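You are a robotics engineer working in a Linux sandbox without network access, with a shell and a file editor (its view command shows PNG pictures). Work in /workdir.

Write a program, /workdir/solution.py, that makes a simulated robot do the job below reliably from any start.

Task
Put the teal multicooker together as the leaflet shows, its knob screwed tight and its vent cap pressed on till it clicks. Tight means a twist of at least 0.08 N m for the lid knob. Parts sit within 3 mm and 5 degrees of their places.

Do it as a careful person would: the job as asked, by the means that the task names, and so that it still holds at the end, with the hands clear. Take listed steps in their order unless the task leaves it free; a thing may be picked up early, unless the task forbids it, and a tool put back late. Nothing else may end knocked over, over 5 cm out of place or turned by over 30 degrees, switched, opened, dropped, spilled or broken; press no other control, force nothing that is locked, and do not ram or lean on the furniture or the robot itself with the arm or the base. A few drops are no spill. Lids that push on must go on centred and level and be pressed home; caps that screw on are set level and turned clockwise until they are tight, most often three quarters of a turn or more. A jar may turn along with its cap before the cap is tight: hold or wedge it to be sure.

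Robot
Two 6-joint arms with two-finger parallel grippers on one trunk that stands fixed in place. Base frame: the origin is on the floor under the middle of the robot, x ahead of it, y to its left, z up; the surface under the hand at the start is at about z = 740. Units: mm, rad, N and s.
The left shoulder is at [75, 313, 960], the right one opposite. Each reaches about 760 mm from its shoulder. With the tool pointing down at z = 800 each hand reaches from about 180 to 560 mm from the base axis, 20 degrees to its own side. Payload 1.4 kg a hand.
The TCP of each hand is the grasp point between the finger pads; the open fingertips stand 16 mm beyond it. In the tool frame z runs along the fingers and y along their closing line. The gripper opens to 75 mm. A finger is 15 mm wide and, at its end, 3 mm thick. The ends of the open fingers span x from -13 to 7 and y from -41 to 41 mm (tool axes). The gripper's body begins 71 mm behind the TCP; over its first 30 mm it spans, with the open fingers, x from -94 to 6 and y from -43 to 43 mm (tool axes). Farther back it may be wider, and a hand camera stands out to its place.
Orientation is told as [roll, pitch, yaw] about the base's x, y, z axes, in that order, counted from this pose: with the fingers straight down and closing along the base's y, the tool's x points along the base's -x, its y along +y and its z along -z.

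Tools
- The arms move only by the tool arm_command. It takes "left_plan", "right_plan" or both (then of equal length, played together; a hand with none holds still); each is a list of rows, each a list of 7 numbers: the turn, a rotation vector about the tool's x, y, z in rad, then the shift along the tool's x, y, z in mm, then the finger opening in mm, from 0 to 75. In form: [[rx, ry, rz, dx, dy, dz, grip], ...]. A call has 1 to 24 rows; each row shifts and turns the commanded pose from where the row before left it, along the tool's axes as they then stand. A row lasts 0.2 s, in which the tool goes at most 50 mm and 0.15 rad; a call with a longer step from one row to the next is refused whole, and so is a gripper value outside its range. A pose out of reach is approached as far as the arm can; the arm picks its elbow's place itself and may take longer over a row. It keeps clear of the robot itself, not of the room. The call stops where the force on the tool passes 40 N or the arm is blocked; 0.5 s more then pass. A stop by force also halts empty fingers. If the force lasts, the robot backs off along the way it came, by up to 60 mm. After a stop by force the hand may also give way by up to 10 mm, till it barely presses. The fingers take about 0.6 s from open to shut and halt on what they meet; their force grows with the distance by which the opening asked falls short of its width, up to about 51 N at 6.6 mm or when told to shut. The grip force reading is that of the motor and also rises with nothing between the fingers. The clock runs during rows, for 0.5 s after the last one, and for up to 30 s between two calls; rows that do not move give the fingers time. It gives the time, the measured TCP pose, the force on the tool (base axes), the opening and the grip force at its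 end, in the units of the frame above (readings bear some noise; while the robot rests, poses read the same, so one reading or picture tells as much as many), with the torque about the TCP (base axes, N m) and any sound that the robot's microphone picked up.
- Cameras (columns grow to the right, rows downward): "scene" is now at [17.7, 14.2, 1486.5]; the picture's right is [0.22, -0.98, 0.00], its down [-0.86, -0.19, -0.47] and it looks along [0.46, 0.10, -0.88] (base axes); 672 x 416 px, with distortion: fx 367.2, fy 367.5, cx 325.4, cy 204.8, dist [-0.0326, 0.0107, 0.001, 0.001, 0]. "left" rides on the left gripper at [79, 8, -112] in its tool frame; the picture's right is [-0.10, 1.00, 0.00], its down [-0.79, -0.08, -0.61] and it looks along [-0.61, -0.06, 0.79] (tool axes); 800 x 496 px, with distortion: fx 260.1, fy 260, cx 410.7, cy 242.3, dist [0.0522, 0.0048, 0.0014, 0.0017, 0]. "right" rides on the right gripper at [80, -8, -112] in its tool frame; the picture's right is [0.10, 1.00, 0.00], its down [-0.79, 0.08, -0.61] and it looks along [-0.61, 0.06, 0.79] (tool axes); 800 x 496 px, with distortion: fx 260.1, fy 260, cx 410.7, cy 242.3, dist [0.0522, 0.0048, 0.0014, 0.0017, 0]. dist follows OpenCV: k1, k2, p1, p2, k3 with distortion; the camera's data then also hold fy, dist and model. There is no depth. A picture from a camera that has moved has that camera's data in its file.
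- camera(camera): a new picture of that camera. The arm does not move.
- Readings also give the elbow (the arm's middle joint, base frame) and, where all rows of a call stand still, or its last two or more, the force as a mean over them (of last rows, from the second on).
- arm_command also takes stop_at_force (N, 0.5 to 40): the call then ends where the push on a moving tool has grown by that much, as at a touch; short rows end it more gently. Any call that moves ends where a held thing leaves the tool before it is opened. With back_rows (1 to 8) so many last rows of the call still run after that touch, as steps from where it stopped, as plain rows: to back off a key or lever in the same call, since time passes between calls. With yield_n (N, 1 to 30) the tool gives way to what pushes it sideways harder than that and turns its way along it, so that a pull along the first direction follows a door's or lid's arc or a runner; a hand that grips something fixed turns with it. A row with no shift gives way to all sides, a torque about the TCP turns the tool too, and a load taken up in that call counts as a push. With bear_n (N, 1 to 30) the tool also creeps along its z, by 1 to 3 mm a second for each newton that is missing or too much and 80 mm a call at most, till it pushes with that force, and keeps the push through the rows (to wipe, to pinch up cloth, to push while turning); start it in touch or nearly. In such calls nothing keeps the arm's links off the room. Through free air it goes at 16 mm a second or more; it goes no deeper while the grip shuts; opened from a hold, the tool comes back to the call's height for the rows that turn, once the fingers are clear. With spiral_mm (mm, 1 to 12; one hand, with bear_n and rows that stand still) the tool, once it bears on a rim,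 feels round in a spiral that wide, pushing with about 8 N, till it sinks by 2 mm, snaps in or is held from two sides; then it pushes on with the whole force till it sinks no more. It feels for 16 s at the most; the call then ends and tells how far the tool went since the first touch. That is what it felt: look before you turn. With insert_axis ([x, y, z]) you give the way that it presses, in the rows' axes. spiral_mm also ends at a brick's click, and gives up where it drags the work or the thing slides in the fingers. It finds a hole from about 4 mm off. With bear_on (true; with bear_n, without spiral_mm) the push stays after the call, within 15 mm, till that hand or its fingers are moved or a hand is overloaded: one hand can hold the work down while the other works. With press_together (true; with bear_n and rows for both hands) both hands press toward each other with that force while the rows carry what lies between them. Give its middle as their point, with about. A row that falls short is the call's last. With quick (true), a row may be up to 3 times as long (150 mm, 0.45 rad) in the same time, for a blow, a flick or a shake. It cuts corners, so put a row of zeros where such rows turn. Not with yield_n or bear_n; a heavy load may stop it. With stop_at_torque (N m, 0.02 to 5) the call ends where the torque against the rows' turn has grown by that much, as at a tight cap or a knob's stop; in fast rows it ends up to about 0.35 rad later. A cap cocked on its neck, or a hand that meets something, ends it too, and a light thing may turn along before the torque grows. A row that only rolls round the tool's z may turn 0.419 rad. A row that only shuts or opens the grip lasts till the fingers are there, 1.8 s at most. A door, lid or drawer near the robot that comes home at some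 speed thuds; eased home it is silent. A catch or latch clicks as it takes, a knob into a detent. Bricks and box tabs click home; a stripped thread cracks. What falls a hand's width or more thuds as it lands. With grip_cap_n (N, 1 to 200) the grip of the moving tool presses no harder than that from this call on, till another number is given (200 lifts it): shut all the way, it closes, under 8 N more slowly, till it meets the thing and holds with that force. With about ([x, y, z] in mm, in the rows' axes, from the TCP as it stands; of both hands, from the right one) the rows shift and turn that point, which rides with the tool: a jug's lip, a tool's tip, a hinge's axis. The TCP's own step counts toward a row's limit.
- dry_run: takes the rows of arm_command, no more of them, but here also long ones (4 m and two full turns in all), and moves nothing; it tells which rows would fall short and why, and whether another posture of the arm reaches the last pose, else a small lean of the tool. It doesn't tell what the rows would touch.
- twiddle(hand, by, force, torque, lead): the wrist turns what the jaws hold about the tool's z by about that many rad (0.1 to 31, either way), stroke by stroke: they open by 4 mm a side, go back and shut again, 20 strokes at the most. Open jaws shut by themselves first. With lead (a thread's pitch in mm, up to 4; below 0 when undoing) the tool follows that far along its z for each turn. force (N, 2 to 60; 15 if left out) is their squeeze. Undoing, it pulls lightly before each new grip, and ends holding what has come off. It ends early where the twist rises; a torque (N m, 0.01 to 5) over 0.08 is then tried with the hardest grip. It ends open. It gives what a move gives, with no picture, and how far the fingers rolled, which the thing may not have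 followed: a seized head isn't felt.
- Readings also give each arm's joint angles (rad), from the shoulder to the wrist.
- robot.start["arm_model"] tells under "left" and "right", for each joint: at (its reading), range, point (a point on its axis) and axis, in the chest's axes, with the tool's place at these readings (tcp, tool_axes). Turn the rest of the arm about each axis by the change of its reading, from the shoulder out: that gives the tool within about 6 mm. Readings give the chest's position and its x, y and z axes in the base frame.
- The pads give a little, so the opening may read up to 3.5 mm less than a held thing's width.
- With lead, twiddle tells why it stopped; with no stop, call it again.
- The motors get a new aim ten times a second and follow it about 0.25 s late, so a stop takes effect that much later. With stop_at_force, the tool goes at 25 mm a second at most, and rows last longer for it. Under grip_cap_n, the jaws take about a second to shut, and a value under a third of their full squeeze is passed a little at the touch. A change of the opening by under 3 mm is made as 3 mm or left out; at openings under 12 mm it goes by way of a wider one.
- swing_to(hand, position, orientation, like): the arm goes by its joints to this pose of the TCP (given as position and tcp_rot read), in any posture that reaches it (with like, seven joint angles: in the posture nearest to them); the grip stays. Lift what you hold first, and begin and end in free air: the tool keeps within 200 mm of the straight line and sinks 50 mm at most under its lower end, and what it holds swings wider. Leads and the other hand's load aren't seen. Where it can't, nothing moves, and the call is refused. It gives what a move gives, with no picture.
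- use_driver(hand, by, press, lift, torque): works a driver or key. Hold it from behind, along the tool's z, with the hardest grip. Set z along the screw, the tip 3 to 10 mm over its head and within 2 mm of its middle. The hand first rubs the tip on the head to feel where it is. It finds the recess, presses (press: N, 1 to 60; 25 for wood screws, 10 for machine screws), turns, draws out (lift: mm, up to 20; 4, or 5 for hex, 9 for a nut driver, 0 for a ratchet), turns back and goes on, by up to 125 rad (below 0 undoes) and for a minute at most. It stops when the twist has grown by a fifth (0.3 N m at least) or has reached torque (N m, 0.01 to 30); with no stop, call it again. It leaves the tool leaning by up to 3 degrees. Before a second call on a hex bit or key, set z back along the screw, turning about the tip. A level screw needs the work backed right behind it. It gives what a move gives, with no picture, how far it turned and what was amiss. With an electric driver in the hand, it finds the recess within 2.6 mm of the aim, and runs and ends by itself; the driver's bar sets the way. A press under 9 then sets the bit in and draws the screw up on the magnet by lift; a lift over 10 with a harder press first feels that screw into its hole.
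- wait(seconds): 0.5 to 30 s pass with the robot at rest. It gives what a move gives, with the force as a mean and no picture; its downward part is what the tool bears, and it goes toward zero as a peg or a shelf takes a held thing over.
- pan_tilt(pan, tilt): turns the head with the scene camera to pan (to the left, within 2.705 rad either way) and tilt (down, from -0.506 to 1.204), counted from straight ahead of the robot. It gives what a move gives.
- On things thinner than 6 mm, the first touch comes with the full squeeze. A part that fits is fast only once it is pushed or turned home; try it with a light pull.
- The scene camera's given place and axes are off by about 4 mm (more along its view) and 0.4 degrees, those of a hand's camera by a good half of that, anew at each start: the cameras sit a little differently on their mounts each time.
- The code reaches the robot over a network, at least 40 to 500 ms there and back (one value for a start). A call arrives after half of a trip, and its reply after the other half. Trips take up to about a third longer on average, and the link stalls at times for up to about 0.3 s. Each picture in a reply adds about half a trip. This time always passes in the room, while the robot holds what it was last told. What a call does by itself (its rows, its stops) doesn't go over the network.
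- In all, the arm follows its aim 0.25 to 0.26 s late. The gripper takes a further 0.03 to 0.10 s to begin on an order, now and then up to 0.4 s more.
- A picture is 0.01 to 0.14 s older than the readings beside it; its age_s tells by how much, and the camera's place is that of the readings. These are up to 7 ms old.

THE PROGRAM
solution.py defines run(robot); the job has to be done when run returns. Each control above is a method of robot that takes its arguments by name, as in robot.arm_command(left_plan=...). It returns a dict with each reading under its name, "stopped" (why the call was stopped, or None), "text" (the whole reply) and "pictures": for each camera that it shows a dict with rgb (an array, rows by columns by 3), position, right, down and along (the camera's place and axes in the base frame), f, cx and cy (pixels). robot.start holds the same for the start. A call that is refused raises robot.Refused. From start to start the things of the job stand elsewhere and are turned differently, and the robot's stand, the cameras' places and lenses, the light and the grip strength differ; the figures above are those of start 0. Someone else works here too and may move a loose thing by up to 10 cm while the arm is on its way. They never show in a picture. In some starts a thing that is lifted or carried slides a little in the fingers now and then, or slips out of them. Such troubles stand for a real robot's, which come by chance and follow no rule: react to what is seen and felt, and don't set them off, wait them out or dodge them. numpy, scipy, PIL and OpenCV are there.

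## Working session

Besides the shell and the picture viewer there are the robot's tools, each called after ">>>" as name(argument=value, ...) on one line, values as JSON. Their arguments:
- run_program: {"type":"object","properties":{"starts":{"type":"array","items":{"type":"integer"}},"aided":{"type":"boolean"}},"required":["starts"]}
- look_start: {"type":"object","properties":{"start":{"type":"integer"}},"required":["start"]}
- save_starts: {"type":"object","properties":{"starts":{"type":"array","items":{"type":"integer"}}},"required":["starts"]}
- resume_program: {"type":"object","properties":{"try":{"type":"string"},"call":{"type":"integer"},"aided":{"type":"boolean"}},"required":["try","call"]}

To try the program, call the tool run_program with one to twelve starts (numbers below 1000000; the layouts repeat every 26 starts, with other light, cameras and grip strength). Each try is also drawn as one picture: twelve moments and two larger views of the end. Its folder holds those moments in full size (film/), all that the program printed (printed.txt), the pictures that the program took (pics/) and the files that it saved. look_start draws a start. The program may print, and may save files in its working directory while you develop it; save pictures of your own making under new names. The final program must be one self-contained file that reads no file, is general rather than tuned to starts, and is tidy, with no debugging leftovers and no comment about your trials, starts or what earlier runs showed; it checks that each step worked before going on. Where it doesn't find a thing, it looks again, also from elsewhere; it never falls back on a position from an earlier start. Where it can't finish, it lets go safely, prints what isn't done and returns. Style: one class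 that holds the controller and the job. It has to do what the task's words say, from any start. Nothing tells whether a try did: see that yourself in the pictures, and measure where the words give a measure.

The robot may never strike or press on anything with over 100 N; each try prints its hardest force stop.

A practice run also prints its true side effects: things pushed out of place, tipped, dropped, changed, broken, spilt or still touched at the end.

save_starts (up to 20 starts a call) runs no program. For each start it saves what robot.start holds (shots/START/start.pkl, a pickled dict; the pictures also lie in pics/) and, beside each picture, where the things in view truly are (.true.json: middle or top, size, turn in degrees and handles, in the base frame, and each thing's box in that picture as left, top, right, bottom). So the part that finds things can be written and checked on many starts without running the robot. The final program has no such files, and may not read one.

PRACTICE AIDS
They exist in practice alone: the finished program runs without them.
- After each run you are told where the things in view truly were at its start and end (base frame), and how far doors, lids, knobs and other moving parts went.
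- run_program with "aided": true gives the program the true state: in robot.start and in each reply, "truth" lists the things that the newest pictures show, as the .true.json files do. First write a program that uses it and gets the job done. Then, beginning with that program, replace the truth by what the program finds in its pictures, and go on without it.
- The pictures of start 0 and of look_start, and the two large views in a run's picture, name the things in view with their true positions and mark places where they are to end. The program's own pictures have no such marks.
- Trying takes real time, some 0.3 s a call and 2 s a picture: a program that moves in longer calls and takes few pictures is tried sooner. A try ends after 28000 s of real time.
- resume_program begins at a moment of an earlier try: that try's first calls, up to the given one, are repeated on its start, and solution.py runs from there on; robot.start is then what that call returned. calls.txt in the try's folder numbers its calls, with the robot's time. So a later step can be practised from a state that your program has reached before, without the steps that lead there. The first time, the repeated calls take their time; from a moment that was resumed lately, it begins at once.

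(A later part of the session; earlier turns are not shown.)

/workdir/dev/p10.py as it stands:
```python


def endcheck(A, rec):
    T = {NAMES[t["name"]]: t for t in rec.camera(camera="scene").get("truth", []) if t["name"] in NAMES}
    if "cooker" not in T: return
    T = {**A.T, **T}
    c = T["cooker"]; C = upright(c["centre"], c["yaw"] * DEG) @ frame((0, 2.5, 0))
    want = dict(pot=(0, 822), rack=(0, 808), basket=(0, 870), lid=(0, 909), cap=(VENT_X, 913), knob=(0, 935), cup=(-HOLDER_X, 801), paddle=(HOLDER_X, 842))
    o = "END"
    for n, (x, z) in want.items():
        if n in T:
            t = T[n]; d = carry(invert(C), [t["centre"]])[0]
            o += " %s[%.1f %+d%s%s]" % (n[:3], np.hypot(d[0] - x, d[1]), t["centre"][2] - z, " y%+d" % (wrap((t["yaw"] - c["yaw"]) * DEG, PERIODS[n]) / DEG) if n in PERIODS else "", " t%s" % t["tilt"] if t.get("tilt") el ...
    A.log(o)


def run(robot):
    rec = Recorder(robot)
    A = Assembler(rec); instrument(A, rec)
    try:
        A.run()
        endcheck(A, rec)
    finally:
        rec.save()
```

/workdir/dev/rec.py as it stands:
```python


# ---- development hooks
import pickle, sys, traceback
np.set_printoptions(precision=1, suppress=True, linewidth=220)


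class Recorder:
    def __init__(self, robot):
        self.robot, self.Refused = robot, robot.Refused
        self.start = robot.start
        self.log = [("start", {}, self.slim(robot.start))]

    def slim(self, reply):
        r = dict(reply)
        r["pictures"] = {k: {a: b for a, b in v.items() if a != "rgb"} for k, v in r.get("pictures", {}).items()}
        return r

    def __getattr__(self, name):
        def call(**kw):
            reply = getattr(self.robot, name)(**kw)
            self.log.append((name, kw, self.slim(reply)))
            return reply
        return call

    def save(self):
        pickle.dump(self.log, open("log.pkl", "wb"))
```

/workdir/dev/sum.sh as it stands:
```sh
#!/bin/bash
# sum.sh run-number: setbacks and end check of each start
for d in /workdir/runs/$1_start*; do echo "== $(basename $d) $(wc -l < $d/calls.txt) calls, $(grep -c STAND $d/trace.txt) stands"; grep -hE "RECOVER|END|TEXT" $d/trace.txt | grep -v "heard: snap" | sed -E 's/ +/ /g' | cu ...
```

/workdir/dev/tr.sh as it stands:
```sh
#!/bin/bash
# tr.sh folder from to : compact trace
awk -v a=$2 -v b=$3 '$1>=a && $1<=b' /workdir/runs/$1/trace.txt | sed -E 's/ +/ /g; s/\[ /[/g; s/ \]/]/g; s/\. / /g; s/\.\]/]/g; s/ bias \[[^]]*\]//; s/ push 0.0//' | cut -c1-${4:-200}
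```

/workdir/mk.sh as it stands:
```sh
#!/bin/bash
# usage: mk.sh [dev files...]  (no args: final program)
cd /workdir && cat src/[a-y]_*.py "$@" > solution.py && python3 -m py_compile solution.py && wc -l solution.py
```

```bash
cd /workdir; ./mk.sh dev/rec.py dev/dbg.py dev/p10.py
```

```text
2057 solution.py
```

>>> run_program(starts=[114,148,182,185,164,167,168,184,160,162], aided=true)

```text
start 114: the program ran to its end; ended at 1230 s after 680 calls; force stops 0; side effects: none; picture: runs/035_start114/film.png
truly, at the start (base frame, mm): mini multicooker middle [569.0, 118.0, 792.0], turned -85.0 degrees; inner pot middle [366.0, 197.0, 782.0], turned -123.0 degrees; steam rack middle [594.0, -102.0, 765.0], turned -83.0 degrees; steamer basket middle [531.0, 399.0, 763.0], turned -71.0 degrees; steel lid middle [386.0, -114.0, 763.0], turned -97.0 degrees; drip cup middle [680.0, 502.0, 766.0], turned 133.0 degrees; rice paddle middle [419.0, 526.0, 807.0], turned -137.0 degrees; vent cap middle [516.0, -199.0, 749.0], turned 85.0 degrees; lid knob middle [479.0, -252.0, 755.0], turned 64.0 degrees
truly, at the end (base frame, mm): mini multicooker middle [425.0, 47.0, 792.0], turned 30.0 degrees; inner pot middle [423.0, 49.0, 822.0], turned -142.0 degrees; steamer basket middle [424.0, 48.0, 870.0], turned -142.0 degrees; steel lid middle [424.0, 49.0, 909.0], turned 31.0 degrees; drip cup middle [335.0, -3.0, 801.0], turned 120.0 degrees; rice paddle middle [514.0, 100.0, 842.0], turned 30.0 degrees; vent cap middle [461.0, 71.0, 913.0], turned 102.0 degrees; lid knob middle [424.0, 49.0, 935.0], turned 94.0 degrees
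Setback: the cooker isn't where it was.
Setback: the grasp on the cooker missed.
Setback: the grasp on the cooker missed.
Setback: the grasp on the cooker missed.
Setback: the pot isn't where it was.
The multicooker is together.

start 148: the program ran to its end; ended at 890 s after 508 calls; force stops 0; side effects: none; picture: runs/035_start148/film.png
truly, at the start (base frame, mm): mini multicooker middle [447.0, -30.0, 792.0], turned -90.0 degrees; inner pot middle [336.0, 217.0, 782.0], turned 89.0 degrees; steam rack middle [510.0, -266.0, 765.0], turned -118.0 degrees; steamer basket middle [529.0, 239.0, 763.0], turned 84.0 degrees; steel lid middle [321.0, -361.0, 763.0], turned -1.0 degrees; drip cup middle [306.0, 363.0, 766.0], turned 134.0 degrees; rice paddle middle [452.0, 358.0, 807.0], turned -148.0 degrees; vent cap middle [604.0, -63.0, 749.0], turned 110.0 degrees; lid knob middle [443.0, -428.0, 755.0], turned -56.0 degrees; rice cooker cord middle [604.0, 638.0, 922.0]
truly, at the end (base frame, mm): mini multicooker middle [328.0, -42.0, 792.0], turned -134.0 degrees; inner pot middle [329.0, -43.0, 822.0], turned 72.0 degrees; steamer basket middle [329.0, -44.0, 870.0], turned 18.0 degrees; steel lid middle [330.0, -44.0, 909.0], turned -134.0 degrees; drip cup middle [402.0, 31.0, 801.0], turned -45.0 degrees; rice paddle middle [259.0, -119.0, 842.0], turned -133.0 degrees; vent cap middle [300.0, -75.0, 913.0], turned 151.0 degrees; lid knob middle [330.0, -44.0, 935.0], turned 5.0 degrees
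The multicooker is together.

start 182: the program ran to its end; ended at 745 s after 496 calls; force stops 0; side effects: none; picture: runs/035_start182/film.png
truly, at the start (base frame, mm): mini multicooker middle [416.0, 121.0, 792.0], turned -3.0 degrees; inner pot middle [370.0, 354.0, 782.0], turned -100.0 degrees; steam rack middle [579.0, -87.0, 765.0], turned -85.0 degrees; steamer basket middle [560.0, 358.0, 763.0], turned -98.0 degrees; steel lid middle [369.0, -224.0, 763.0], turned 4.0 degrees; drip cup middle [535.0, 501.0, 766.0], turned -135.0 degrees; rice paddle middle [420.0, 481.0, 807.0], turned -163.0 degrees; vent cap middle [545.0, -249.0, 749.0], turned 138.0 degrees; lid knob middle [391.0, -70.0, 755.0], turned 120.0 degrees; rice cooker plug middle [574.0, 770.0, 963.0], turned 90.0 degrees
truly, at the end (base frame, mm): mini multicooker middle [363.0, 134.0, 792.0], turned -75.0 degrees; inner pot middle [366.0, 133.0, 822.0], turned 177.0 degrees; steamer basket middle [365.0, 134.0, 870.0], turned 166.0 degrees; steel lid middle [364.0, 134.0, 909.0], turned -75.0 degrees; drip cup middle [340.0, 235.0, 801.0], turned 104.0 degrees; rice paddle middle [392.0, 34.0, 842.0], turned 105.0 degrees; vent cap middle [375.0, 92.0, 913.0], turned -165.0 degrees; lid knob middle [364.0, 134.0, 935.0], turned 134.0 degrees
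The multicooker is together.

start 185: the program ran to its end; ended at 811 s after 490 calls; force stops 0; side effects: none; picture: runs/035_start185/film.png
truly, at the start (base frame, mm): mini multicooker middle [525.0, 34.0, 792.0], turned -7.0 degrees; inner pot middle [431.0, 326.0, 782.0], turned 97.0 degrees; steam rack middle [618.0, -186.0, 765.0], turned -41.0 degrees; steamer basket middle [614.0, 289.0, 763.0], turned -124.0 degrees; steel lid middle [441.0, -186.0, 763.0], turned 176.0 degrees; drip cup middle [376.0, 202.0, 766.0], turned 64.0 degrees; rice paddle middle [471.0, 470.0, 807.0], turned 150.0 degrees; vent cap middle [579.0, -347.0, 749.0], turned 103.0 degrees; lid knob middle [523.0, -334.0, 755.0], turned -32.0 degrees
truly, at the end (base frame, mm): mini multicooker middle [415.0, 57.0, 792.0], turned 60.0 degrees; inner pot middle [413.0, 59.0, 822.0], turned 33.0 degrees; steam rack middle [411.0, 57.0, 809.0], turned -10.0 degrees; steamer basket middle [423.0, -421.0, 763.0], turned 81.0 degrees; steel lid middle [441.0, -186.0, 763.0], turned 176.0 degrees; drip cup middle [376.0, 202.0, 766.0], turned 64.0 degrees; rice paddle middle [471.0, 470.0, 807.0], turned 150.0 degrees; vent cap middle [579.0, -347.0, 749.0], turned 103.0 degrees; lid knob middle [523.0, -334.0, 755.0], turned -32.0 degrees
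Setback: the cooker isn't where it was.
Setback: the basket didn't go in.
Setback: the basket didn't go in.
Setback: the basket didn't go in.
Setback: the basket isn't where it was.
Setback: the pot isn't where it was.
Setback: the pot isn't where it was.
Setback: the pot isn't where it was.
Not done: putting the basket in its place, putting the lid in its place, putting the cap in its place, pressing the cap on, putting the knob in its place, screwing the knob tight, setting the lid straight, putting the cup in its place, putting the paddle in its place, checking the whole.

start 164: the program ran to its end; ended at 876 s after 587 calls; force stops 0; side effects: none; picture: runs/035_start164/film.png
truly, at the start (base frame, mm): mini multicooker middle [510.0, 110.0, 792.0], turned -92.0 degrees; inner pot middle [405.0, 363.0, 782.0], turned 143.0 degrees; steam rack middle [592.0, -111.0, 765.0], turned 69.0 degrees; steamer basket middle [579.0, 340.0, 763.0], turned -90.0 degrees; steel lid middle [381.0, -158.0, 763.0], turned -94.0 degrees; drip cup middle [504.0, 507.0, 766.0], turned 40.0 degrees; rice paddle middle [396.0, 548.0, 807.0], turned 48.0 degrees; vent cap middle [459.0, -291.0, 749.0], turned 135.0 degrees; lid knob middle [618.0, -243.0, 755.0], turned 91.0 degrees
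truly, at the end (base frame, mm): mini multicooker middle [360.0, 126.0, 792.0], turned -59.0 degrees; inner pot middle [362.0, 126.0, 822.0], turned 97.0 degrees; steamer basket middle [362.0, 126.0, 870.0], turned -168.0 degrees; steel lid middle [363.0, 126.0, 909.0], turned -60.0 degrees; drip cup middle [309.0, 216.0, 801.0], turned -61.0 degrees; rice paddle middle [416.0, 38.0, 842.0], turned -59.0 degrees; vent cap middle [384.0, 89.0, 913.0], turned -162.0 degrees; lid knob middle [363.0, 126.0, 935.0], turned 154.0 degrees
Setback: the rack isn't where it was.
The multicooker is together.

start 167: the program ran to its end; ended at 1532 s after 928 calls; force stops 0; side effects: none; picture: runs/035_start167/film.png
truly, at the start (base frame, mm): mini multicooker middle [413.0, 140.0, 792.0], turned -153.0 degrees; inner pot middle [348.0, 365.0, 782.0], turned -81.0 degrees; steam rack middle [558.0, -87.0, 765.0], turned -82.0 degrees; steamer basket middle [538.0, 365.0, 763.0], turned -83.0 degrees; steel lid middle [300.0, -151.0, 763.0], turned -161.0 degrees; drip cup middle [597.0, 194.0, 766.0], turned 25.0 degrees; rice paddle middle [469.0, 482.0, 807.0], turned -148.0 degrees; vent cap middle [523.0, -233.0, 749.0], turned -154.0 degrees; lid knob middle [447.0, -51.0, 755.0], turned 1.0 degrees
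truly, at the end (base frame, mm): mini multicooker middle [348.0, 107.0, 792.0], turned -75.0 degrees; inner pot middle [351.0, 108.0, 822.0], turned -153.0 degrees; steamer basket middle [351.0, 108.0, 870.0], turned -127.0 degrees; steel lid middle [351.0, 108.0, 909.0], turned -76.0 degrees; drip cup middle [529.0, 314.0, 755.0], turned 87.0 degrees; rice paddle middle [469.0, 482.0, 807.0], turned -148.0 degrees; vent cap middle [362.0, 66.0, 913.0], turned -111.0 degrees; lid knob middle [351.0, 108.0, 935.0], turned -16.0 degrees
Setback: the cup didn't go in.
Setback: the cup didn't go in.
Setback: the cup didn't go in.
Setback: the cup can't be found.
Setback: the cup can't be found.
Setback: the cup can't be found.
Setback: the cup can't be found.
Not done: putting the cup in its place, putting the paddle in its place, checking the whole.

start 168: the program ran to its end; ended at 1020 s after 548 calls; force stops 0; side effects: none; picture: runs/035_start168/film.png
truly, at the start (base frame, mm): mini multicooker middle [465.0, 29.0, 792.0], turned -174.0 degrees; inner pot middle [374.0, 329.0, 782.0], turned -106.0 degrees; steam rack middle [582.0, -163.0, 765.0], turned -93.0 degrees; steamer basket middle [595.0, 373.0, 763.0], turned 96.0 degrees; steel lid middle [399.0, -275.0, 763.0], turned -65.0 degrees; drip cup middle [414.0, 493.0, 766.0], turned -76.0 degrees; rice paddle middle [570.0, 201.0, 807.0], turned 10.0 degrees; vent cap middle [523.0, -265.0, 749.0], turned -171.0 degrees; lid knob middle [491.0, -411.0, 755.0], turned 75.0 degrees
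truly, at the end (base frame, mm): mini multicooker middle [361.0, 87.0, 792.0], turned -75.0 degrees; inner pot middle [362.0, 87.0, 822.0], turned -143.0 degrees; steamer basket middle [363.0, 86.0, 870.0], turned 68.0 degrees; steel lid middle [364.0, 87.0, 909.0], turned -75.0 degrees; drip cup middle [337.0, 188.0, 801.0], turned -166.0 degrees; rice paddle middle [391.0, -13.0, 842.0], turned 104.0 degrees; vent cap middle [375.0, 45.0, 913.0], turned -110.0 degrees; lid knob middle [364.0, 87.0, 935.0], turned 123.0 degrees
Setback: the basket isn't where it was.
The multicooker is together.

start 184: the program ran to its end; ended at 1135 s after 598 calls; force stops 0; side effects: none; picture: runs/035_start184/film.png
truly, at the start (base frame, mm): mini multicooker middle [387.0, 113.0, 792.0], turned 103.0 degrees; inner pot middle [364.0, 380.0, 782.0], turned -87.0 degrees; steam rack middle [581.0, 27.0, 765.0], turned -179.0 degrees; steamer basket middle [573.0, 352.0, 763.0], turned -89.0 degrees; steel lid middle [354.0, -171.0, 763.0], turned -17.0 degrees; drip cup middle [504.0, 500.0, 766.0], turned -60.0 degrees; rice paddle middle [363.0, 546.0, 807.0], turned 37.0 degrees; vent cap middle [508.0, -81.0, 749.0], turned 34.0 degrees; lid knob middle [550.0, -196.0, 755.0], turned -1.0 degrees
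truly, at the end (base frame, mm): mini multicooker middle [387.0, 113.0, 792.0], turned 103.0 degrees; inner pot middle [384.0, 113.0, 822.0], turned -156.0 degrees; steamer basket middle [385.0, 112.0, 870.0], turned -139.0 degrees; steel lid middle [384.0, 113.0, 909.0], turned 104.0 degrees; drip cup middle [409.0, 12.0, 801.0], turned -75.0 degrees; rice paddle middle [361.0, 214.0, 842.0], turned 104.0 degrees; vent cap middle [374.0, 155.0, 913.0], turned 63.0 degrees; lid knob middle [384.0, 113.0, 935.0], turned 45.0 degrees
The multicooker is together.

start 160: the program ran to its end; ended at 1446 s after 842 calls; force stops 0; side effects: none; picture: runs/035_start160/film.png
truly, at the start (base frame, mm): mini multicooker middle [473.0, 136.0, 792.0], turned -10.0 degrees; inner pot middle [377.0, 373.0, 782.0], turned 8.0 degrees; steam rack middle [565.0, -176.0, 765.0], turned 76.0 degrees; steamer basket middle [559.0, 351.0, 763.0], turned -81.0 degrees; steel lid middle [371.0, -119.0, 763.0], turned 97.0 degrees; drip cup middle [437.0, 559.0, 766.0], turned 102.0 degrees; rice paddle middle [521.0, 559.0, 807.0], turned -94.0 degrees; vent cap middle [446.0, -257.0, 749.0], turned 84.0 degrees; lid knob middle [511.0, -332.0, 755.0], turned 2.0 degrees; rice cooker plug middle [574.0, 770.0, 963.0], turned 90.0 degrees
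truly, at the end (base frame, mm): mini multicooker middle [365.0, 138.0, 792.0], turned -61.0 degrees; inner pot middle [367.0, 138.0, 822.0], turned -23.0 degrees; steamer basket middle [367.0, 139.0, 870.0], turned -148.0 degrees; steel lid middle [367.0, 140.0, 909.0], turned -62.0 degrees; drip cup middle [569.0, 395.0, 755.0], turned 104.0 degrees; rice paddle middle [521.0, 559.0, 807.0], turned -94.0 degrees; vent cap middle [387.0, 102.0, 913.0], turned 127.0 degrees; lid knob middle [367.0, 140.0, 935.0], turned 62.0 degrees
Setback: the rack slipped out of the fingers.
Setback: the lid isn't where it was.
Setback: the lid slipped out of the fingers.
Setback: the cup didn't go in.
Setback: the cup didn't go in.
Setback: the cup can't be found.
Setback: the cup isn't where it was.
Setback: the cup can't be found.
Setback: the cup isn't where it was.
Setback: the cup can't be found.
Not done: putting the cup in its place, putting the paddle in its place, checking the whole.

start 162: the program ran to its end; ended at 1413 s after 809 calls; force stops 0; side effects: none; picture: runs/035_start162/film.png
truly, at the start (base frame, mm): mini multicooker middle [396.0, 50.0, 792.0], turned -58.0 degrees; inner pot middle [310.0, 351.0, 782.0], turned -176.0 degrees; steam rack middle [538.0, -189.0, 765.0], turned -101.0 degrees; steamer basket middle [557.0, 305.0, 763.0], turned 92.0 degrees; steel lid middle [410.0, -375.0, 763.0], turned -128.0 degrees; drip cup middle [428.0, 472.0, 766.0], turned -67.0 degrees; rice paddle middle [613.0, 99.0, 807.0], turned 126.0 degrees; vent cap middle [432.0, -159.0, 749.0], turned 140.0 degrees; lid knob middle [590.0, -329.0, 755.0], turned 128.0 degrees; rice cooker cord middle [604.0, 688.0, 922.0];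 leaflet middle [736.0, -220.0, 873.0], turned 90.0 degrees
truly, at the end (base frame, mm): mini multicooker middle [396.0, 50.0, 792.0], turned -58.0 degrees; inner pot middle [396.0, 51.0, 822.0], turned 61.0 degrees; steamer basket middle [397.0, 52.0, 870.0], turned 42.0 degrees; steel lid middle [398.0, 52.0, 909.0], turned 122.0 degrees; drip cup middle [520.0, -401.0, 755.0], turned -17.0 degrees; rice paddle middle [613.0, 99.0, 807.0], turned 126.0 degrees; vent cap middle [375.0, 89.0, 913.0], turned 173.0 degrees; lid knob middle [398.0, 52.0, 935.0], turned 176.0 degrees
Setback: the cup didn't go in.
Setback: the cup didn't go in.
Setback: the cup can't be found.
Setback: the cup can't be found.
Setback: the cup can't be found.
Setback: the cup isn't where it was.
Setback: the cup isn't where it was.
Not done: putting the cup in its place, putting the paddle in its place, checking the whole.
```

```bash
cd /workdir; dev/sum.sh 035 150 3 | grep -E "==|END"; for s in 167 160 162; do echo == $s; grep -E "TAKE cup|STAND|SETDOWN|RECOVER|FOUND.*(cooker|cup)" runs/035_start$s/trace.txt | sed -E 's/ +/ /g' | cut -c1-130; done; python3 dev/t31.py cup runs/035*
```

```text
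== 035_start114 680 calls, 1 stands
== 035_start148 508 calls, 1 stands
508 END pot[1.1 +0] rac[1.3 +1] bas[0.8 +0] lid[0.3 +0 y+0] cap[0.3 +0] kno[0.3 +0] cup[0.1 +0 y+0] pad[1.5 +0 y+1]
== 035_start160 842 calls, 5 stands
== 035_start162 809 calls, 3 stands
== 035_start164 587 calls, 1 stands
587 END pot[1.3 +0] rac[1.7 +1] bas[1.3 +0] lid[1.5 +0 y+0] cap[1.4 +0] kno[1.5 +0] cup[0.6 +0 y-2] pad[0.3 +0 y+0]
== 035_start167 928 calls, 4 stands
== 035_start168 548 calls, 1 stands
548 END pot[1.6 +0] rac[2.4 +1] bas[1.7 +0] lid[0.9 +0 y+0] cap[1.1 +0] kno[0.9 +0] cup[0.5 +0 y-1] pad[0.7 +0 y+0]
== 035_start182 496 calls, 1 stands
496 END pot[1.7 +0] rac[1.6 +1] bas[0.8 +0] lid[1.6 +0 y+0] cap[1.9 +0] kno[1.6 +0] cup[1.5 +0 y+0] pad[0.4 +0 y+0]
== 035_start184 598 calls, 1 stands
598 END pot[0.8 +0] rac[1.7 +1] bas[0.6 +0] lid[0.8 +0 y+0] cap[1.0 +0] kno[0.8 +0] cup[1.4 +0 y+2] pad[0.3 +0 y+1]
== 035_start185 490 calls, 6 stands
== 167
 4 FOUND scene cooker [419.7 138.2 740. ] up yaw -153 share 0.83 [413.0, 140.0, 792.0]
 4 FOUND scene cup [605.2 197.9 740. ] up yaw 22 share 0.98 [597.0, 194.0, 766.0]
 17 STAND cooker
 20 SETDOWN cooker [350. 110.]
418 TAKE cup left cost 5.9 heading 270 kind 0 tilt 46 spot None yaw 90 t 104
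531 STAND cup
534 SETDOWN cup [470. 315.]
544 RECOVER Setback: the cup didn't go in.
547 TAKE cup left cost 3.9 heading 270 kind 0 tilt 32 spot None yaw 90 t 116
644 STAND cup
647 SETDOWN cup [470. 315.]
656 RECOVER Setback: the cup didn't go in.
659 TAKE cup left cost 4.7 heading 270 kind 0 tilt 60 spot None yaw 90 t 126
744 STAND cup
747 SETDOWN cup [470. 315.]
758 RECOVER Setback: the cup didn't go in.
800 RECOVER Setback: the cup can't be found.
842 RECOVER Setback: the cup can't be found.
884 RECOVER Setback: the cup can't be found.
926 RECOVER Setback: the cup can't be found.
== 160
 4 FOUND scene cooker [479.8 137.6 740. ] up yaw -10 share 0.83 [473.0, 136.0, 792.0]
 4 FOUND scene cup [442. 566.4 740. ] up yaw 16 share 0.99 [437.0, 559.0, 766.0]
 15 STAND cooker
 17 SETDOWN cooker [370. 140.]
 81 RECOVER Setback: the rack slipped out of the fingers.
153 RECOVER Setback: the lid isn't where it was.
176 STAND lid
177 RECOVER Setback: the lid slipped out of the fingers.
197 STAND lid
200 SETDOWN lid [375. -70.]
481 TAKE cup left cost 3.0 heading 0 kind 0 tilt 40 spot None yaw 0 t 109
568 STAND cup
571 SETDOWN cup [515. 385.]
581 RECOVER Setback: the cup didn't go in.
584 TAKE cup left cost 4.7 heading 0 kind 0 tilt 60 spot None yaw 0 t 118
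673 STAND cup
676 SETDOWN cup [515. 385.]
688 RECOVER Setback: the cup didn't go in.
730 RECOVER Setback: the cup can't be found.
741 FOUND left cup [558.9 395.7 740. ] up yaw 17 share 0.76 [569.0, 395.0, 755.0]
741 TAKE cup left cost 9.5 heading 0 kind 0 tilt 40 spot None yaw 0 t 148
743 RECOVER Setback: the cup isn't where it was.
785 RECOVER Setback: the cup can't be found.
796 FOUND left cup [556.9 397. 740. ] up yaw 23 share 0.68 [569.0, 395.0, 755.0]
796 TAKE cup left cost 11.5 heading 0 kind 0 tilt 40 spot None yaw 0 t 170
798 RECOVER Setback: the cup isn't where it was.
840 RECOVER Setback: the cup can't be found.
== 162
 4 FOUND scene cooker [392.4 46.4 740. ] up yaw -58 share 0.85 [396.0, 50.0, 792.0]
 4 FOUND scene cup [423.7 470.8 740. ] up yaw 27 share 0.98 [428.0, 472.0, 766.0]
411 TAKE cup left cost 12.3 heading 0 kind 0 tilt 51 spot [ 390. -245.] yaw 300 t 105
424 STAND cup
428 SETDOWN cup [ 390. -245.]
439 TAKE cup right cost 3.6 heading 90 kind 0 tilt 40 spot None yaw 270 t 109
529 STAND cup
532 SETDOWN cup [ 460. -385.]
541 RECOVER Setback: the cup didn't go in.
544 TAKE cup right cost 9.9 heading 90 kind 0 tilt 60 spot None yaw 270 t 124
643 STAND cup
647 SETDOWN cup [ 460. -385.]
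658 RECOVER Setback: the cup didn't go in.
700 RECOVER Setback: the cup can't be found.
742 RECOVER Setback: the cup can't be found.
784 RECOVER Setback: the cup can't be found.
792 FOUND right cup [ 507.9 -393.9 740. ] up yaw 74 share 0.74 [520.0, -401.0, 755.0]
792 TAKE cup right cost 10.4 heading 270 kind 0 tilt 40 spot None yaw 90 t 183
794 RECOVER Setback: the cup isn't where it was.
802 FOUND right cup [ 505.8 -394.4 740. ] up yaw 71 share 0.78 [520.0, -401.0, 755.0]
802 TAKE cup right cost 12.4 heading 270 kind 0 tilt 40 spot None yaw 90 t 187
807 RECOVER Setback: the cup isn't where it was.
035s114 l46 n1 [0.4 0.  0.9] || 035s148 l32 n1 [0.5 0.4 0.3] || 035s160 l40 n8 [0.9 0.1 1.1]; l60 n8 [ 1.1 -0.1 -0. ] || 035s162 r40 n8 [-0.5  4.9  0.9]; r60 n8 [-1.5  5.6 -0.1] || 035s164 l40 n7 [ 0.8 -1.   1. ] || 035s167 l46 n9 [ 0.4 -0.6  3.4]; l32 n8 [ 0.  -0.7  0.6]; l60 n8 [ 0.8 -0.9  0. ] || 035s168 l40 n7 [ 1.7 -0.8  1.2] || 035s182 l40 n1 [-0.2 -0.1  0.7] || 035s184 r40 n1 [-0.2 -0.7  0.8] || 035s185  || 
mean [0.3 0.5 0.8] sd [0.8 2.1 0.9]
```

```bash
cd /workdir; ls; wc -l src/*; ls runs | tail -15; cat mk.sh; cat dev/ts.sh; cat dev/sum.sh
```

```text
__pycache__
dev
final_v1.py
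layouts.txt
m0.png
m1.png
m2.png
mk.sh
pics
runs
shots
solution.py
src
start0
tab.py
v.png
   311 src/a_head.py
   584 src/b_see.py
   169 src/c_find.py
   305 src/d_plan.py
   133 src/e_move.py
   426 src/f_job.py
     4 src/z_run.py
  1932 total
034_start114
034_start127
034_start139
034_start148
034_start154
035_start114
035_start148
035_start160
035_start162
035_start164
035_start167
035_start168
035_start182
035_start184
035_start185
#!/bin/bash
# usage: mk.sh [dev files...]  (no args: final program)
cd /workdir && cat src/[a-y]_*.py "$@" > solution.py && python3 -m py_compile solution.py && wc -l solution.py
#!/bin/bash
# ts.sh folder from to width: trace without the shares of other parts
/workdir/dev/tr.sh $1 $2 $3 999 | python3 -c "
import sys,re
for l in sys.stdin:
    l=l.rstrip()
    if ' look ' in l:
        w=[x[:3] for x in re.findall(r'\| (\w+)',l)]
        l=re.sub(r'\b([a-z]{3})(\d\.\d\d) ?',lambda m:m.group(0) if m.group(1) in w else '',l)
        l=re.sub(r'\| (\w+) \[[^]]*\]',r'|\1',l).replace('look ','')
    l=l.replace(' yaw 0.0','').replace('slide ','').replace('ttilt','tt').replace('tilt','t').replace('inhand','ih')
    print(l[:${4:-200}])"
#!/bin/bash
# sum.sh run-number: setbacks and end check of each start
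for d in /workdir/runs/$1_start*; do echo "== $(basename $d) $(wc -l < $d/calls.txt) calls, $(grep -c STAND $d/trace.txt) stands"; grep -hE "RECOVER|END|TEXT" $d/trace.txt | grep -v "heard: snap" | sed -E 's/ +/ /g' | cut -c1-${2:-170} | head -${3:-12}; tail -1 $d/printed.txt | grep -v together | cut -c1-100; done
```

```bash
cd /workdir; cat src/a_head.py
```

```text
"""Puts the mini multicooker together in the order of its leaflet.

Every part is a small solid model. The models are fitted to the edges in the
pictures, and one Kalman filter holds the parts' poses together with the errors
of the arms and cameras, so the arms are calibrated as they work. Grasps and
paths are planned on the same models. Units are mm, rad and N; poses are 4 x 4
matrices, and a part's origin is the middle of its underside.
"""
import itertools
from collections import namedtuple
from functools import partial
from types import SimpleNamespace

import cv2
import numpy as np
from scipy.spatial import ConvexHull
from scipy.spatial.transform import Rotation

HANDS = ("left", "right")
TABLE_Z, TABLE_WIDTH = 740.0, 1045.0
DEG = np.pi / 180
UP = np.array([0.0, 0.0, 1.0])
FINGERS_DOWN = np.diag([-1.0, 1.0, -1.0])


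# ------------------------------------------------------------------ poses

def turn(vector):
    """The matrix of a rotation vector, or of each in an array of them."""
    return Rotation.from_rotvec(np.nan_to_num(np.reshape(vector, (-1, 3)))).as_matrix().reshape(np.shape(vector) + (3,))


def turn_of(matrix):
    return Rotation.from_matrix(matrix).as_rotvec()


def frame(position=(0, 0, 0), axes=np.eye(3)):
    position, axes = np.asarray(position, float), np.asarray(axes, float)
    pose = np.zeros(np.broadcast_shapes(position.shape[:-1], axes.shape[:-2]) + (4, 4))
    pose[..., :3, :3], pose[..., :3, 3], pose[..., 3, 3] = axes, position, 1
    return pose


def upright(position, yaw=0.0):
    return frame(position, turn(np.multiply.outer(yaw, UP)))


def invert(pose):
    return np.linalg.inv(pose)


def carry(pose, points):
    """Points (n x 3) taken through one pose or a stack of poses."""
    return np.asarray(points, float) @ np.swapaxes(pose[..., :3, :3], -1, -2) + pose[..., None, :3, 3]


def twist(six):
    return frame(six[:3], turn(six[3:]))


def twist_of(pose):
    return np.r_[pose[:3, 3], turn_of(pose[:3, :3])]


def adjoint(pose):
    """Takes a twist in the pose's own axes into the frame in which the pose is told."""
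    axes = pose[:3, :3]
    return np.block([[axes, np.cross(pose[:3, 3], axes.T).T], [np.zeros((3, 3)), axes]])


def shifted(pose, by):
    return frame(by) @ pose


def between(start, end, share):
    step = turn_of(start[:3, :3].T @ end[:3, :3])
    return frame(start[:3, 3] + share * (end[:3, 3] - start[:3, 3]), start[:3, :3] @ turn(share * step))


def along(corners, shares):
    """Points on the line through the corners (rows), from share 0 at the first to 1 at the last."""
    return np.array([np.interp(shares, np.linspace(0, 1, len(corners)), column) for column in corners.T]).T


def yaw_of(pose):
    return np.arctan2(pose[1, 0] - pose[0, 1], pose[0, 0] + pose[1, 1])


def tilt_of(pose):
    return np.arccos(np.clip(pose[2, 2], -1, 1))


def wrap(angle, period=2 * np.pi):
    return (angle + period / 2) % period - period / 2


def norm(vectors):
    return np.linalg.norm(vectors, axis=-1)


# ----------------------------------------------------------------- solids

WOOD, TEAL, RED, BLACK, WHITE, STEEL, LINING, GREY, SHADE, ROBOT = range(10)
COLOURS = np.array([[217, 184, 128], [80, 145, 128], [160, 45, 30], [35, 34, 32], [205, 195, 175], [170, 163, 150],
                    [170, 163, 150], [92, 84, 72], [108, 102, 94], [35, 34, 32]], float)


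def lathe(*profile, x=0.0):
    """A turned solid about an upright axis; each (r, z, colour) starts a stretch of its profile."""
    return [("cone", x, *a[:2], *b[:2], a[2]) for a, b in zip(profile, profile[1:])]


def hull(corners, colour, lines=()):
    planes = np.unique(ConvexHull(corners).equations.round(6), axis=0)
    return [("hull", planes, colour, np.array(corners, float), list(lines))]


def prism(outline, low, high, colour, axis=0):
    """A convex outline, drawn out along an axis."""
    ends = [[np.insert(np.array(corner, float), axis, level) for corner in outline] for level in (low, high)]
    lines = [(end[i - 1], end[i]) for end in ends for i in range(len(outline))]
    return hull(ends[0] + ends[1], colour, lines + (list(zip(*ends)) if len(outline) <= 8 else []))


def box(x0, x1, y0, y1, z0, z1, colour):
    return prism([(y0, z0), (y1, z0), (y1, z1), (y0, z1)], x0, x1, colour)


def solid(pieces):
    cones = np.array([p[1:] for p in pieces if p[0] == "cone"], float).reshape(-1, 6)
    hulls = [p[1:] for p in pieces if p[0] == "hull"]
    rings = np.unique(np.vstack([cones[:, :3], cones[:, [0, 3, 4]]]), axis=0)
    around = np.arange(24) * 15 * DEG
    corners = np.vstack([h[2] for h in hulls] + [
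        np.c_[x + r * np.cos(around), r * np.sin(around), np.full(24, z)] for x, r, z in rings])
    middle = (corners.min(0) + corners.max(0)) / 2
    return SimpleNamespace(
        cones=cones, hulls=[h[:2] for h in hulls], rings=rings[rings[:, 1] > 0], corners=corners,
        lines=np.array([line for h in hulls for line in h[3]], float).reshape(-1, 2, 3),
        middle=middle, size=norm(corners - middle).max() + 1, height=corners[:, 2].max(), inner=None)


def laid(shape, level, tilt=90):
    """The solid on its side, its top toward +x and the origin under this level of it."""
    pose = frame(axes=turn((0, tilt * DEG, 0))) @ frame((0, 0, -level))
    pose[2, 3] -= carry(pose, shape.corners)[:, 2].min()
    corners = carry(pose, shape.corners)
    return SimpleNamespace(inner=shape, pose=pose, corners=corners, middle=carry(pose, [shape.middle])[0],
                           size=shape.size, height=corners[:, 2].max())


def first_hit(shape, eye, rays):
    """How far each unit ray from the eye runs till it meets the solid, and the colour there."""
    if shape.inner:
        return first_hit(shape.inner, carry(invert(shape.pose), [eye])[0], rays @ shape.pose[:3, :3])
    depth, colour = np.full(len(rays), np.inf), np.full(len(rays), WOOD)
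    near = np.flatnonzero(norm(np.cross(rays, shape.middle - eye)) < shape.size)
    if not len(near):
        return depth, colour
    rays, found, colours = rays[near], [], []
    with np.errstate(all="ignore"):
        x, r0, z0, r1, z1, paint = shape.cones.T
        dr, dz = r1 - r0, z1 - z0
        u, v, w = rays.T[:, :, None]
        lift = dz * r0 + dr * (eye[2] - z0)
        a = dz ** 2 * (u * u + v * v) - (dr * w) ** 2
        b = dz ** 2 * ((eye[0] - x) * u + eye[1] * v) - lift * dr * w
        c = dz ** 2 * ((eye[0] - x) ** 2 + eye[1] ** 2) - lift ** 2
        root = np.sqrt(np.where(dz == 0, 0, b * b - a * c))
        for t in ((-b - root) / a, (-b + root) / a):
            r, z = np.hypot(eye[0] - x + t * u, eye[1] + t * v), eye[2] + t * w
            share = np.where(dz == 0, (r - r0) / dr, (z - z0) / dz)
            found.append(np.where((share >= 0) & (share <= 1) & (t > 0), t, np.inf))
            colours.extend(paint)
        for planes, paint in shape.hulls:
            slope = rays @ planes[:, :3].T
            t = -(planes[:, :3] @ eye + planes[:, 3]) / slope
            enter, leave = np.where(slope < 0, t, 0).max(1), np.where(slope >= 0, t, np.inf).min(1)
            found.append(np.where((enter < leave) & (enter > 0), enter, np.inf)[:, None])
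            colours.append(paint)
    found = np.hstack(found)
    depth[near], colour[near] = found.min(1), np.array(colours)[found.argmin(1)]
    return depth, colour


def distance_to(shape, points):
    """Distance of points from the solid's surface."""
    if shape.inner:
        return distance_to(shape.inner, carry(invert(shape.pose), points))
    x, r0, z0, r1, z1, _ = shape.cones.T
    r = np.hypot(points[..., :1] - x, points[..., 1:2]) - r0
    z = points[..., 2:] - z0
    share = np.clip((r * (r1 - r0) + z * (z1 - z0)) / ((r1 - r0) ** 2 + (z1 - z0) ** 2), 0, 1)
    gap = np.hypot(r - share * (r1 - r0), z - share * (z1 - z0)).min(-1, initial=np.inf)
    for planes, _ in shape.hulls:
        over = points @ planes[:, :3].T + planes[:, 3]
        gap = np.minimum(gap, norm(np.maximum(over, 0)) if len(planes) == 6 else over.max(-1))
    return gap


def outline_points(shape, eye, spacing):
    """Points, with their directions, on all that may show as an edge from the eye."""
    if shape.inner:
        points, directions = outline_points(shape.inner, carry(invert(shape.pose), [eye])[0], spacing)
        return carry(shape.pose, points), directions @ shape.pose[:3, :3].T
    points, directions, lines = [], [], list(shape.lines)
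    for x, r, z in shape.rings:
        count = int(np.clip(2 * np.pi * r / spacing, 10, 90))
        angle = np.arctan2(eye[1], eye[0] - x) + np.arange(count) * 2 * np.pi / count
        points.append(np.c_[x + r * np.cos(angle), r * np.sin(angle), np.full(count, z)])
        directions.append(np.c_[-np.sin(angle), np.cos(angle), np.zeros(count)])
    for x, r0, z0, r1, z1, _ in shape.cones:
        if abs(z1 - z0) > max(4, abs(r1 - r0)):
            grazing = (r0 + (r1 - r0) * (eye[2] - z0) / (z1 - z0)) / np.hypot(eye[0] - x, eye[1])
            for side in (-1, 1) if abs(grazing) < 1 else ():
                angle = np.arctan2(eye[1], eye[0] - x) + side * np.arccos(grazing)
                lines.append(np.array([[x + r * np.cos(angle), r * np.sin(angle), z]
                                       for r, z in ((r0, z0), (r1, z1))]))
    for start, end in lines:
        length = norm(end - start)
        count = int(min(length / spacing + 0.7, 16))
        points.append(start + np.outer((np.arange(count) + 0.5) / max(count, 1), end - start))
        directions.append(np.tile((end - start) / length, (count, 1)))
    return np.vstack(points), np.vstack(directions)


HOLDER_X, HOLDER_TOP, VENT_X, VENT_TOP = 104.0, 60.0, 43.1, 28.7
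BLADE = [(8.5, 74), (18.8, 91), (22, 101), (21.7, 111), (19.8, 123), (15.8, 130), (9, 134.3)]
CUP = np.array([(1, -0.82), (1, 0.82), (0.82, 1), (-0.82, 1), (-1, 0.82), (-1, -0.82), (-0.82, -1), (0.82, -1)])
LID = lathe((0, 0, STEEL), (61, 0, STEEL), (61, 7, STEEL), (69, 7, STEEL), (69, 9.6, STEEL), (42, 16, STEEL),
            (11, 18, BLACK), (11, 34, BLACK), (2.9, 34, STEEL), (2.9, 46, STEEL), (0, 46))
CAP = [(0, 0, RED), (10, 0, RED), (10, 16, RED), (8.5, 17.7, RED), (0, 17.7, RED)]
KNOB = [(0, 0, BLACK), (11, 0, BLACK), (11, 16, BLACK), (16.7, 16, BLACK), (16.7, 26.4, BLACK), (14.1, 29.9, BLACK),
        (0, 29.9, BLACK)]
CAP_ON_LID = lathe(*[(r, z + 18, colour) for r, z, colour in CAP], x=VENT_X)
KNOB_ON_LID = lathe(*[(r, z + 34, colour) for r, z, colour in KNOB[1:]])
SHAPES = {
    "cooker": solid(
        lathe((79.8, 4, TEAL), (79.8, 102.7, TEAL), (77.7, 104.8, TEAL), (66.6, 104.8, TEAL), (66.6, 101.2, LINING),
              (66.6, 38, LINING), (0, 38))
        + box(-125, -77, -21, 21, 30, HOLDER_TOP, WHITE) + box(77, 125, -21, 21, 30, HOLDER_TOP, WHITE)
        + box(-HOLDER_X - 17, -HOLDER_X + 17, -17, 17, HOLDER_TOP - 0.1, HOLDER_TOP + 0.1, SHADE)
        + lathe((14, HOLDER_TOP + 0.1, SHADE), (0, HOLDER_TOP + 0.1), x=HOLDER_X)
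        + box(-27.5, 27.5, -85, -74, 22, 62, WHITE)),
    "pot": solid(lathe((0, 0, BLACK), (64, 0, BLACK), (65.5, 3, BLACK), (65.5, 85, BLACK), (62.2, 85, BLACK),
                       (62.2, 4, BLACK), (0, 4))),
    "rack": solid(lathe((0, 9, STEEL), (57.6, 9, STEEL), (57.6, 11.4, STEEL), (7.9, 11.4, BLACK),
                        (7.9, 49, BLACK), (0, 49))),
    "basket": solid(lathe((0, 0, WHITE), (56, 0, WHITE), (60, 17, WHITE), (67, 18, WHITE), (67, 46, WHITE),
                          (62.5, 46, WHITE), (62.5, 22, WHITE), (53, 4, WHITE), (0, 4))),
    "lid": solid(LID + lathe((4.6, 15, GREY), (4.6, VENT_TOP - 1, STEEL), (2.6, VENT_TOP, BLACK), (0, VENT_TOP),
                             x=VENT_X)),
    "cap": solid(lathe(*CAP)),
    "knob": solid(lathe(*KNOB)),
    "cup": solid(prism(14.7 * CUP, 0.9, 51.9, GREY, axis=2) + prism(12.6 * CUP, 51.8, 52, BLACK, axis=2)),
    "paddle": solid(lathe((0, 0.4, WHITE), (12.7, 0.4, WHITE), (12.7, 21, WHITE), (8.3, 74, WHITE), (0, 74))
                    + prism(BLADE + [(-y, z) for y, z in reversed(BLADE)], -1.7, 1.7, WHITE)),
}
# The lid once each of these has become a part of it.
LID_WITH = {"cap": solid(LID + CAP_ON_LID), "knob": solid(LID[:-3] + CAP_ON_LID + KNOB_ON_LID)}
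# The parts that may fall over, as they then lie.
LYING = {"cap": laid(SHAPES["cap"], 14), "knob": laid(SHAPES["knob"], 21), "cup": laid(SHAPES["cup"], 34),
         "paddle": laid(SHAPES["paddle"], 50, 94)}
# The turn after which a part looks the same again; 0 for a round one.
PERIODS = {"cooker": 360 * DEG, "lid": 360 * DEG, "cup": 90 * DEG, "paddle": 180 * DEG}

# The finger on the tool's +y side, with its pad at y = 0: sections (z, back edge, thickness), the solid
# between them, and the two edges of it that the hand camera sees.
SECTIONS = [(16.5, -8, 2.6), (-12, -28, 8.5), (-40, -60, 22), (-70, -92, 27)]
FINGER = solid([piece for pair in zip(SECTIONS, SECTIONS[1:]) for piece in hull(
    [(x, y, z) for z, back, thick in pair for x in (7.5, back) for y in (-0.3, thick)], ROBOT)])
FINGER_EDGES = [((6.5, 2.9, 12), (6.5, 7.1, -10)), ((-10.5, 0.4, 12), (-29.7, 0.4, -16))]
RAIL = solid(box(-92, 9, -62, 62, -95, -60, ROBOT))

# How a part is held: the pads' middle at this distance from its axis and height, the width between the
# fingers, their opening around it, the hand's headings in the part's frame and its best tilt (degrees), and a
# surcharge.
Grip = namedtuple("Grip", "radius height width opening headings tilt cost", defaults=(range(0, 360, 15), 10, 0.0))
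GRIPS = {
    "cooker": [Grip(73.5, 84, 13.5, 34)],
    "pot": [Grip(63.8, 78, 3.3, 22)],
    "rack": [Grip(0, 30, 15.4, 34), Grip(0, 41, 15.4, 34, cost=2.0)],
    "basket": [Grip(64.8, 33, 4.5, 22)],
    "lid": [Grip(0, 30, 22, 40)],
    "cap": [Grip(0, 13, 20, 38)],
    "knob": [Grip(0, 23, 33, 52)],
    "cup": [Grip(0, 40, 29.6, 46, (0, 90, 180, 270), 38), Grip(0, 45, 29.6, 46, (0, 90, 180, 270), 38, 2.0)],
    "paddle": [Grip(0, 104, 3.5, 26, (90, 270)), Grip(0, 116, 3.5, 26, (90, 270), cost=2.0),
               Grip(0, 112, 3.5, 44, (60, 75, 105, 120, 240, 255, 285, 300), cost=12.0)],
}
LID_BY_KNOB = [Grip(0, 57, 33, 52)]
LYING_GRIPS = {"cap": [Grip(0, 14.5, 20, 44, (0, 180))], "knob": [Grip(0, 18, 33, 56, (0, 180))],
               "cup": [Grip(0, 18, 29.6, 54, (0, 180))], "paddle": [Grip(0, 13.5, 20, 62, (0, 180))]}
PAD = np.array([-1.0, 0.0, 9.0])
WEIGHTS = {"cooker": 9.0, "pot": 1.5, "rack": 0.5, "basket": 0.7, "lid": 1.0}

# The leaflet's parts in their order: the part that each goes on, its place there, its height above that place
# where it meets the rim or pin that takes it, and where it comes to rest if it isn't pressed or screwed.
Seat = namedtuple("Seat", "under place entry proud", defaults=(0.0,))
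SEATS = {
    "pot": Seat("cooker", (0, 0, 39.5), 65.3),
    "rack": Seat("pot", (0, 0, 4.4), 80.6),
    "basket": Seat("pot", (0, 0, 67), 18),
    "lid": Seat("basket", (0, 0, 39), 7),
    "cap": Seat("lid", (VENT_X, 0, 18), 10.7, 1.0),
    "knob": Seat("lid", (0, 0, 34), 12, 4.0),
    "cup": Seat("cooker", (-HOLDER_X, 0, 34.7), 25.3),
    "paddle": Seat("cooker", (HOLDER_X, 0, 34.7), 25.3),
}
KNOB_PITCH = 1.0
KNOB_HEIGHT = sum(SEATS[name].place[2] for name in ("pot", "basket", "lid", "knob"))
```

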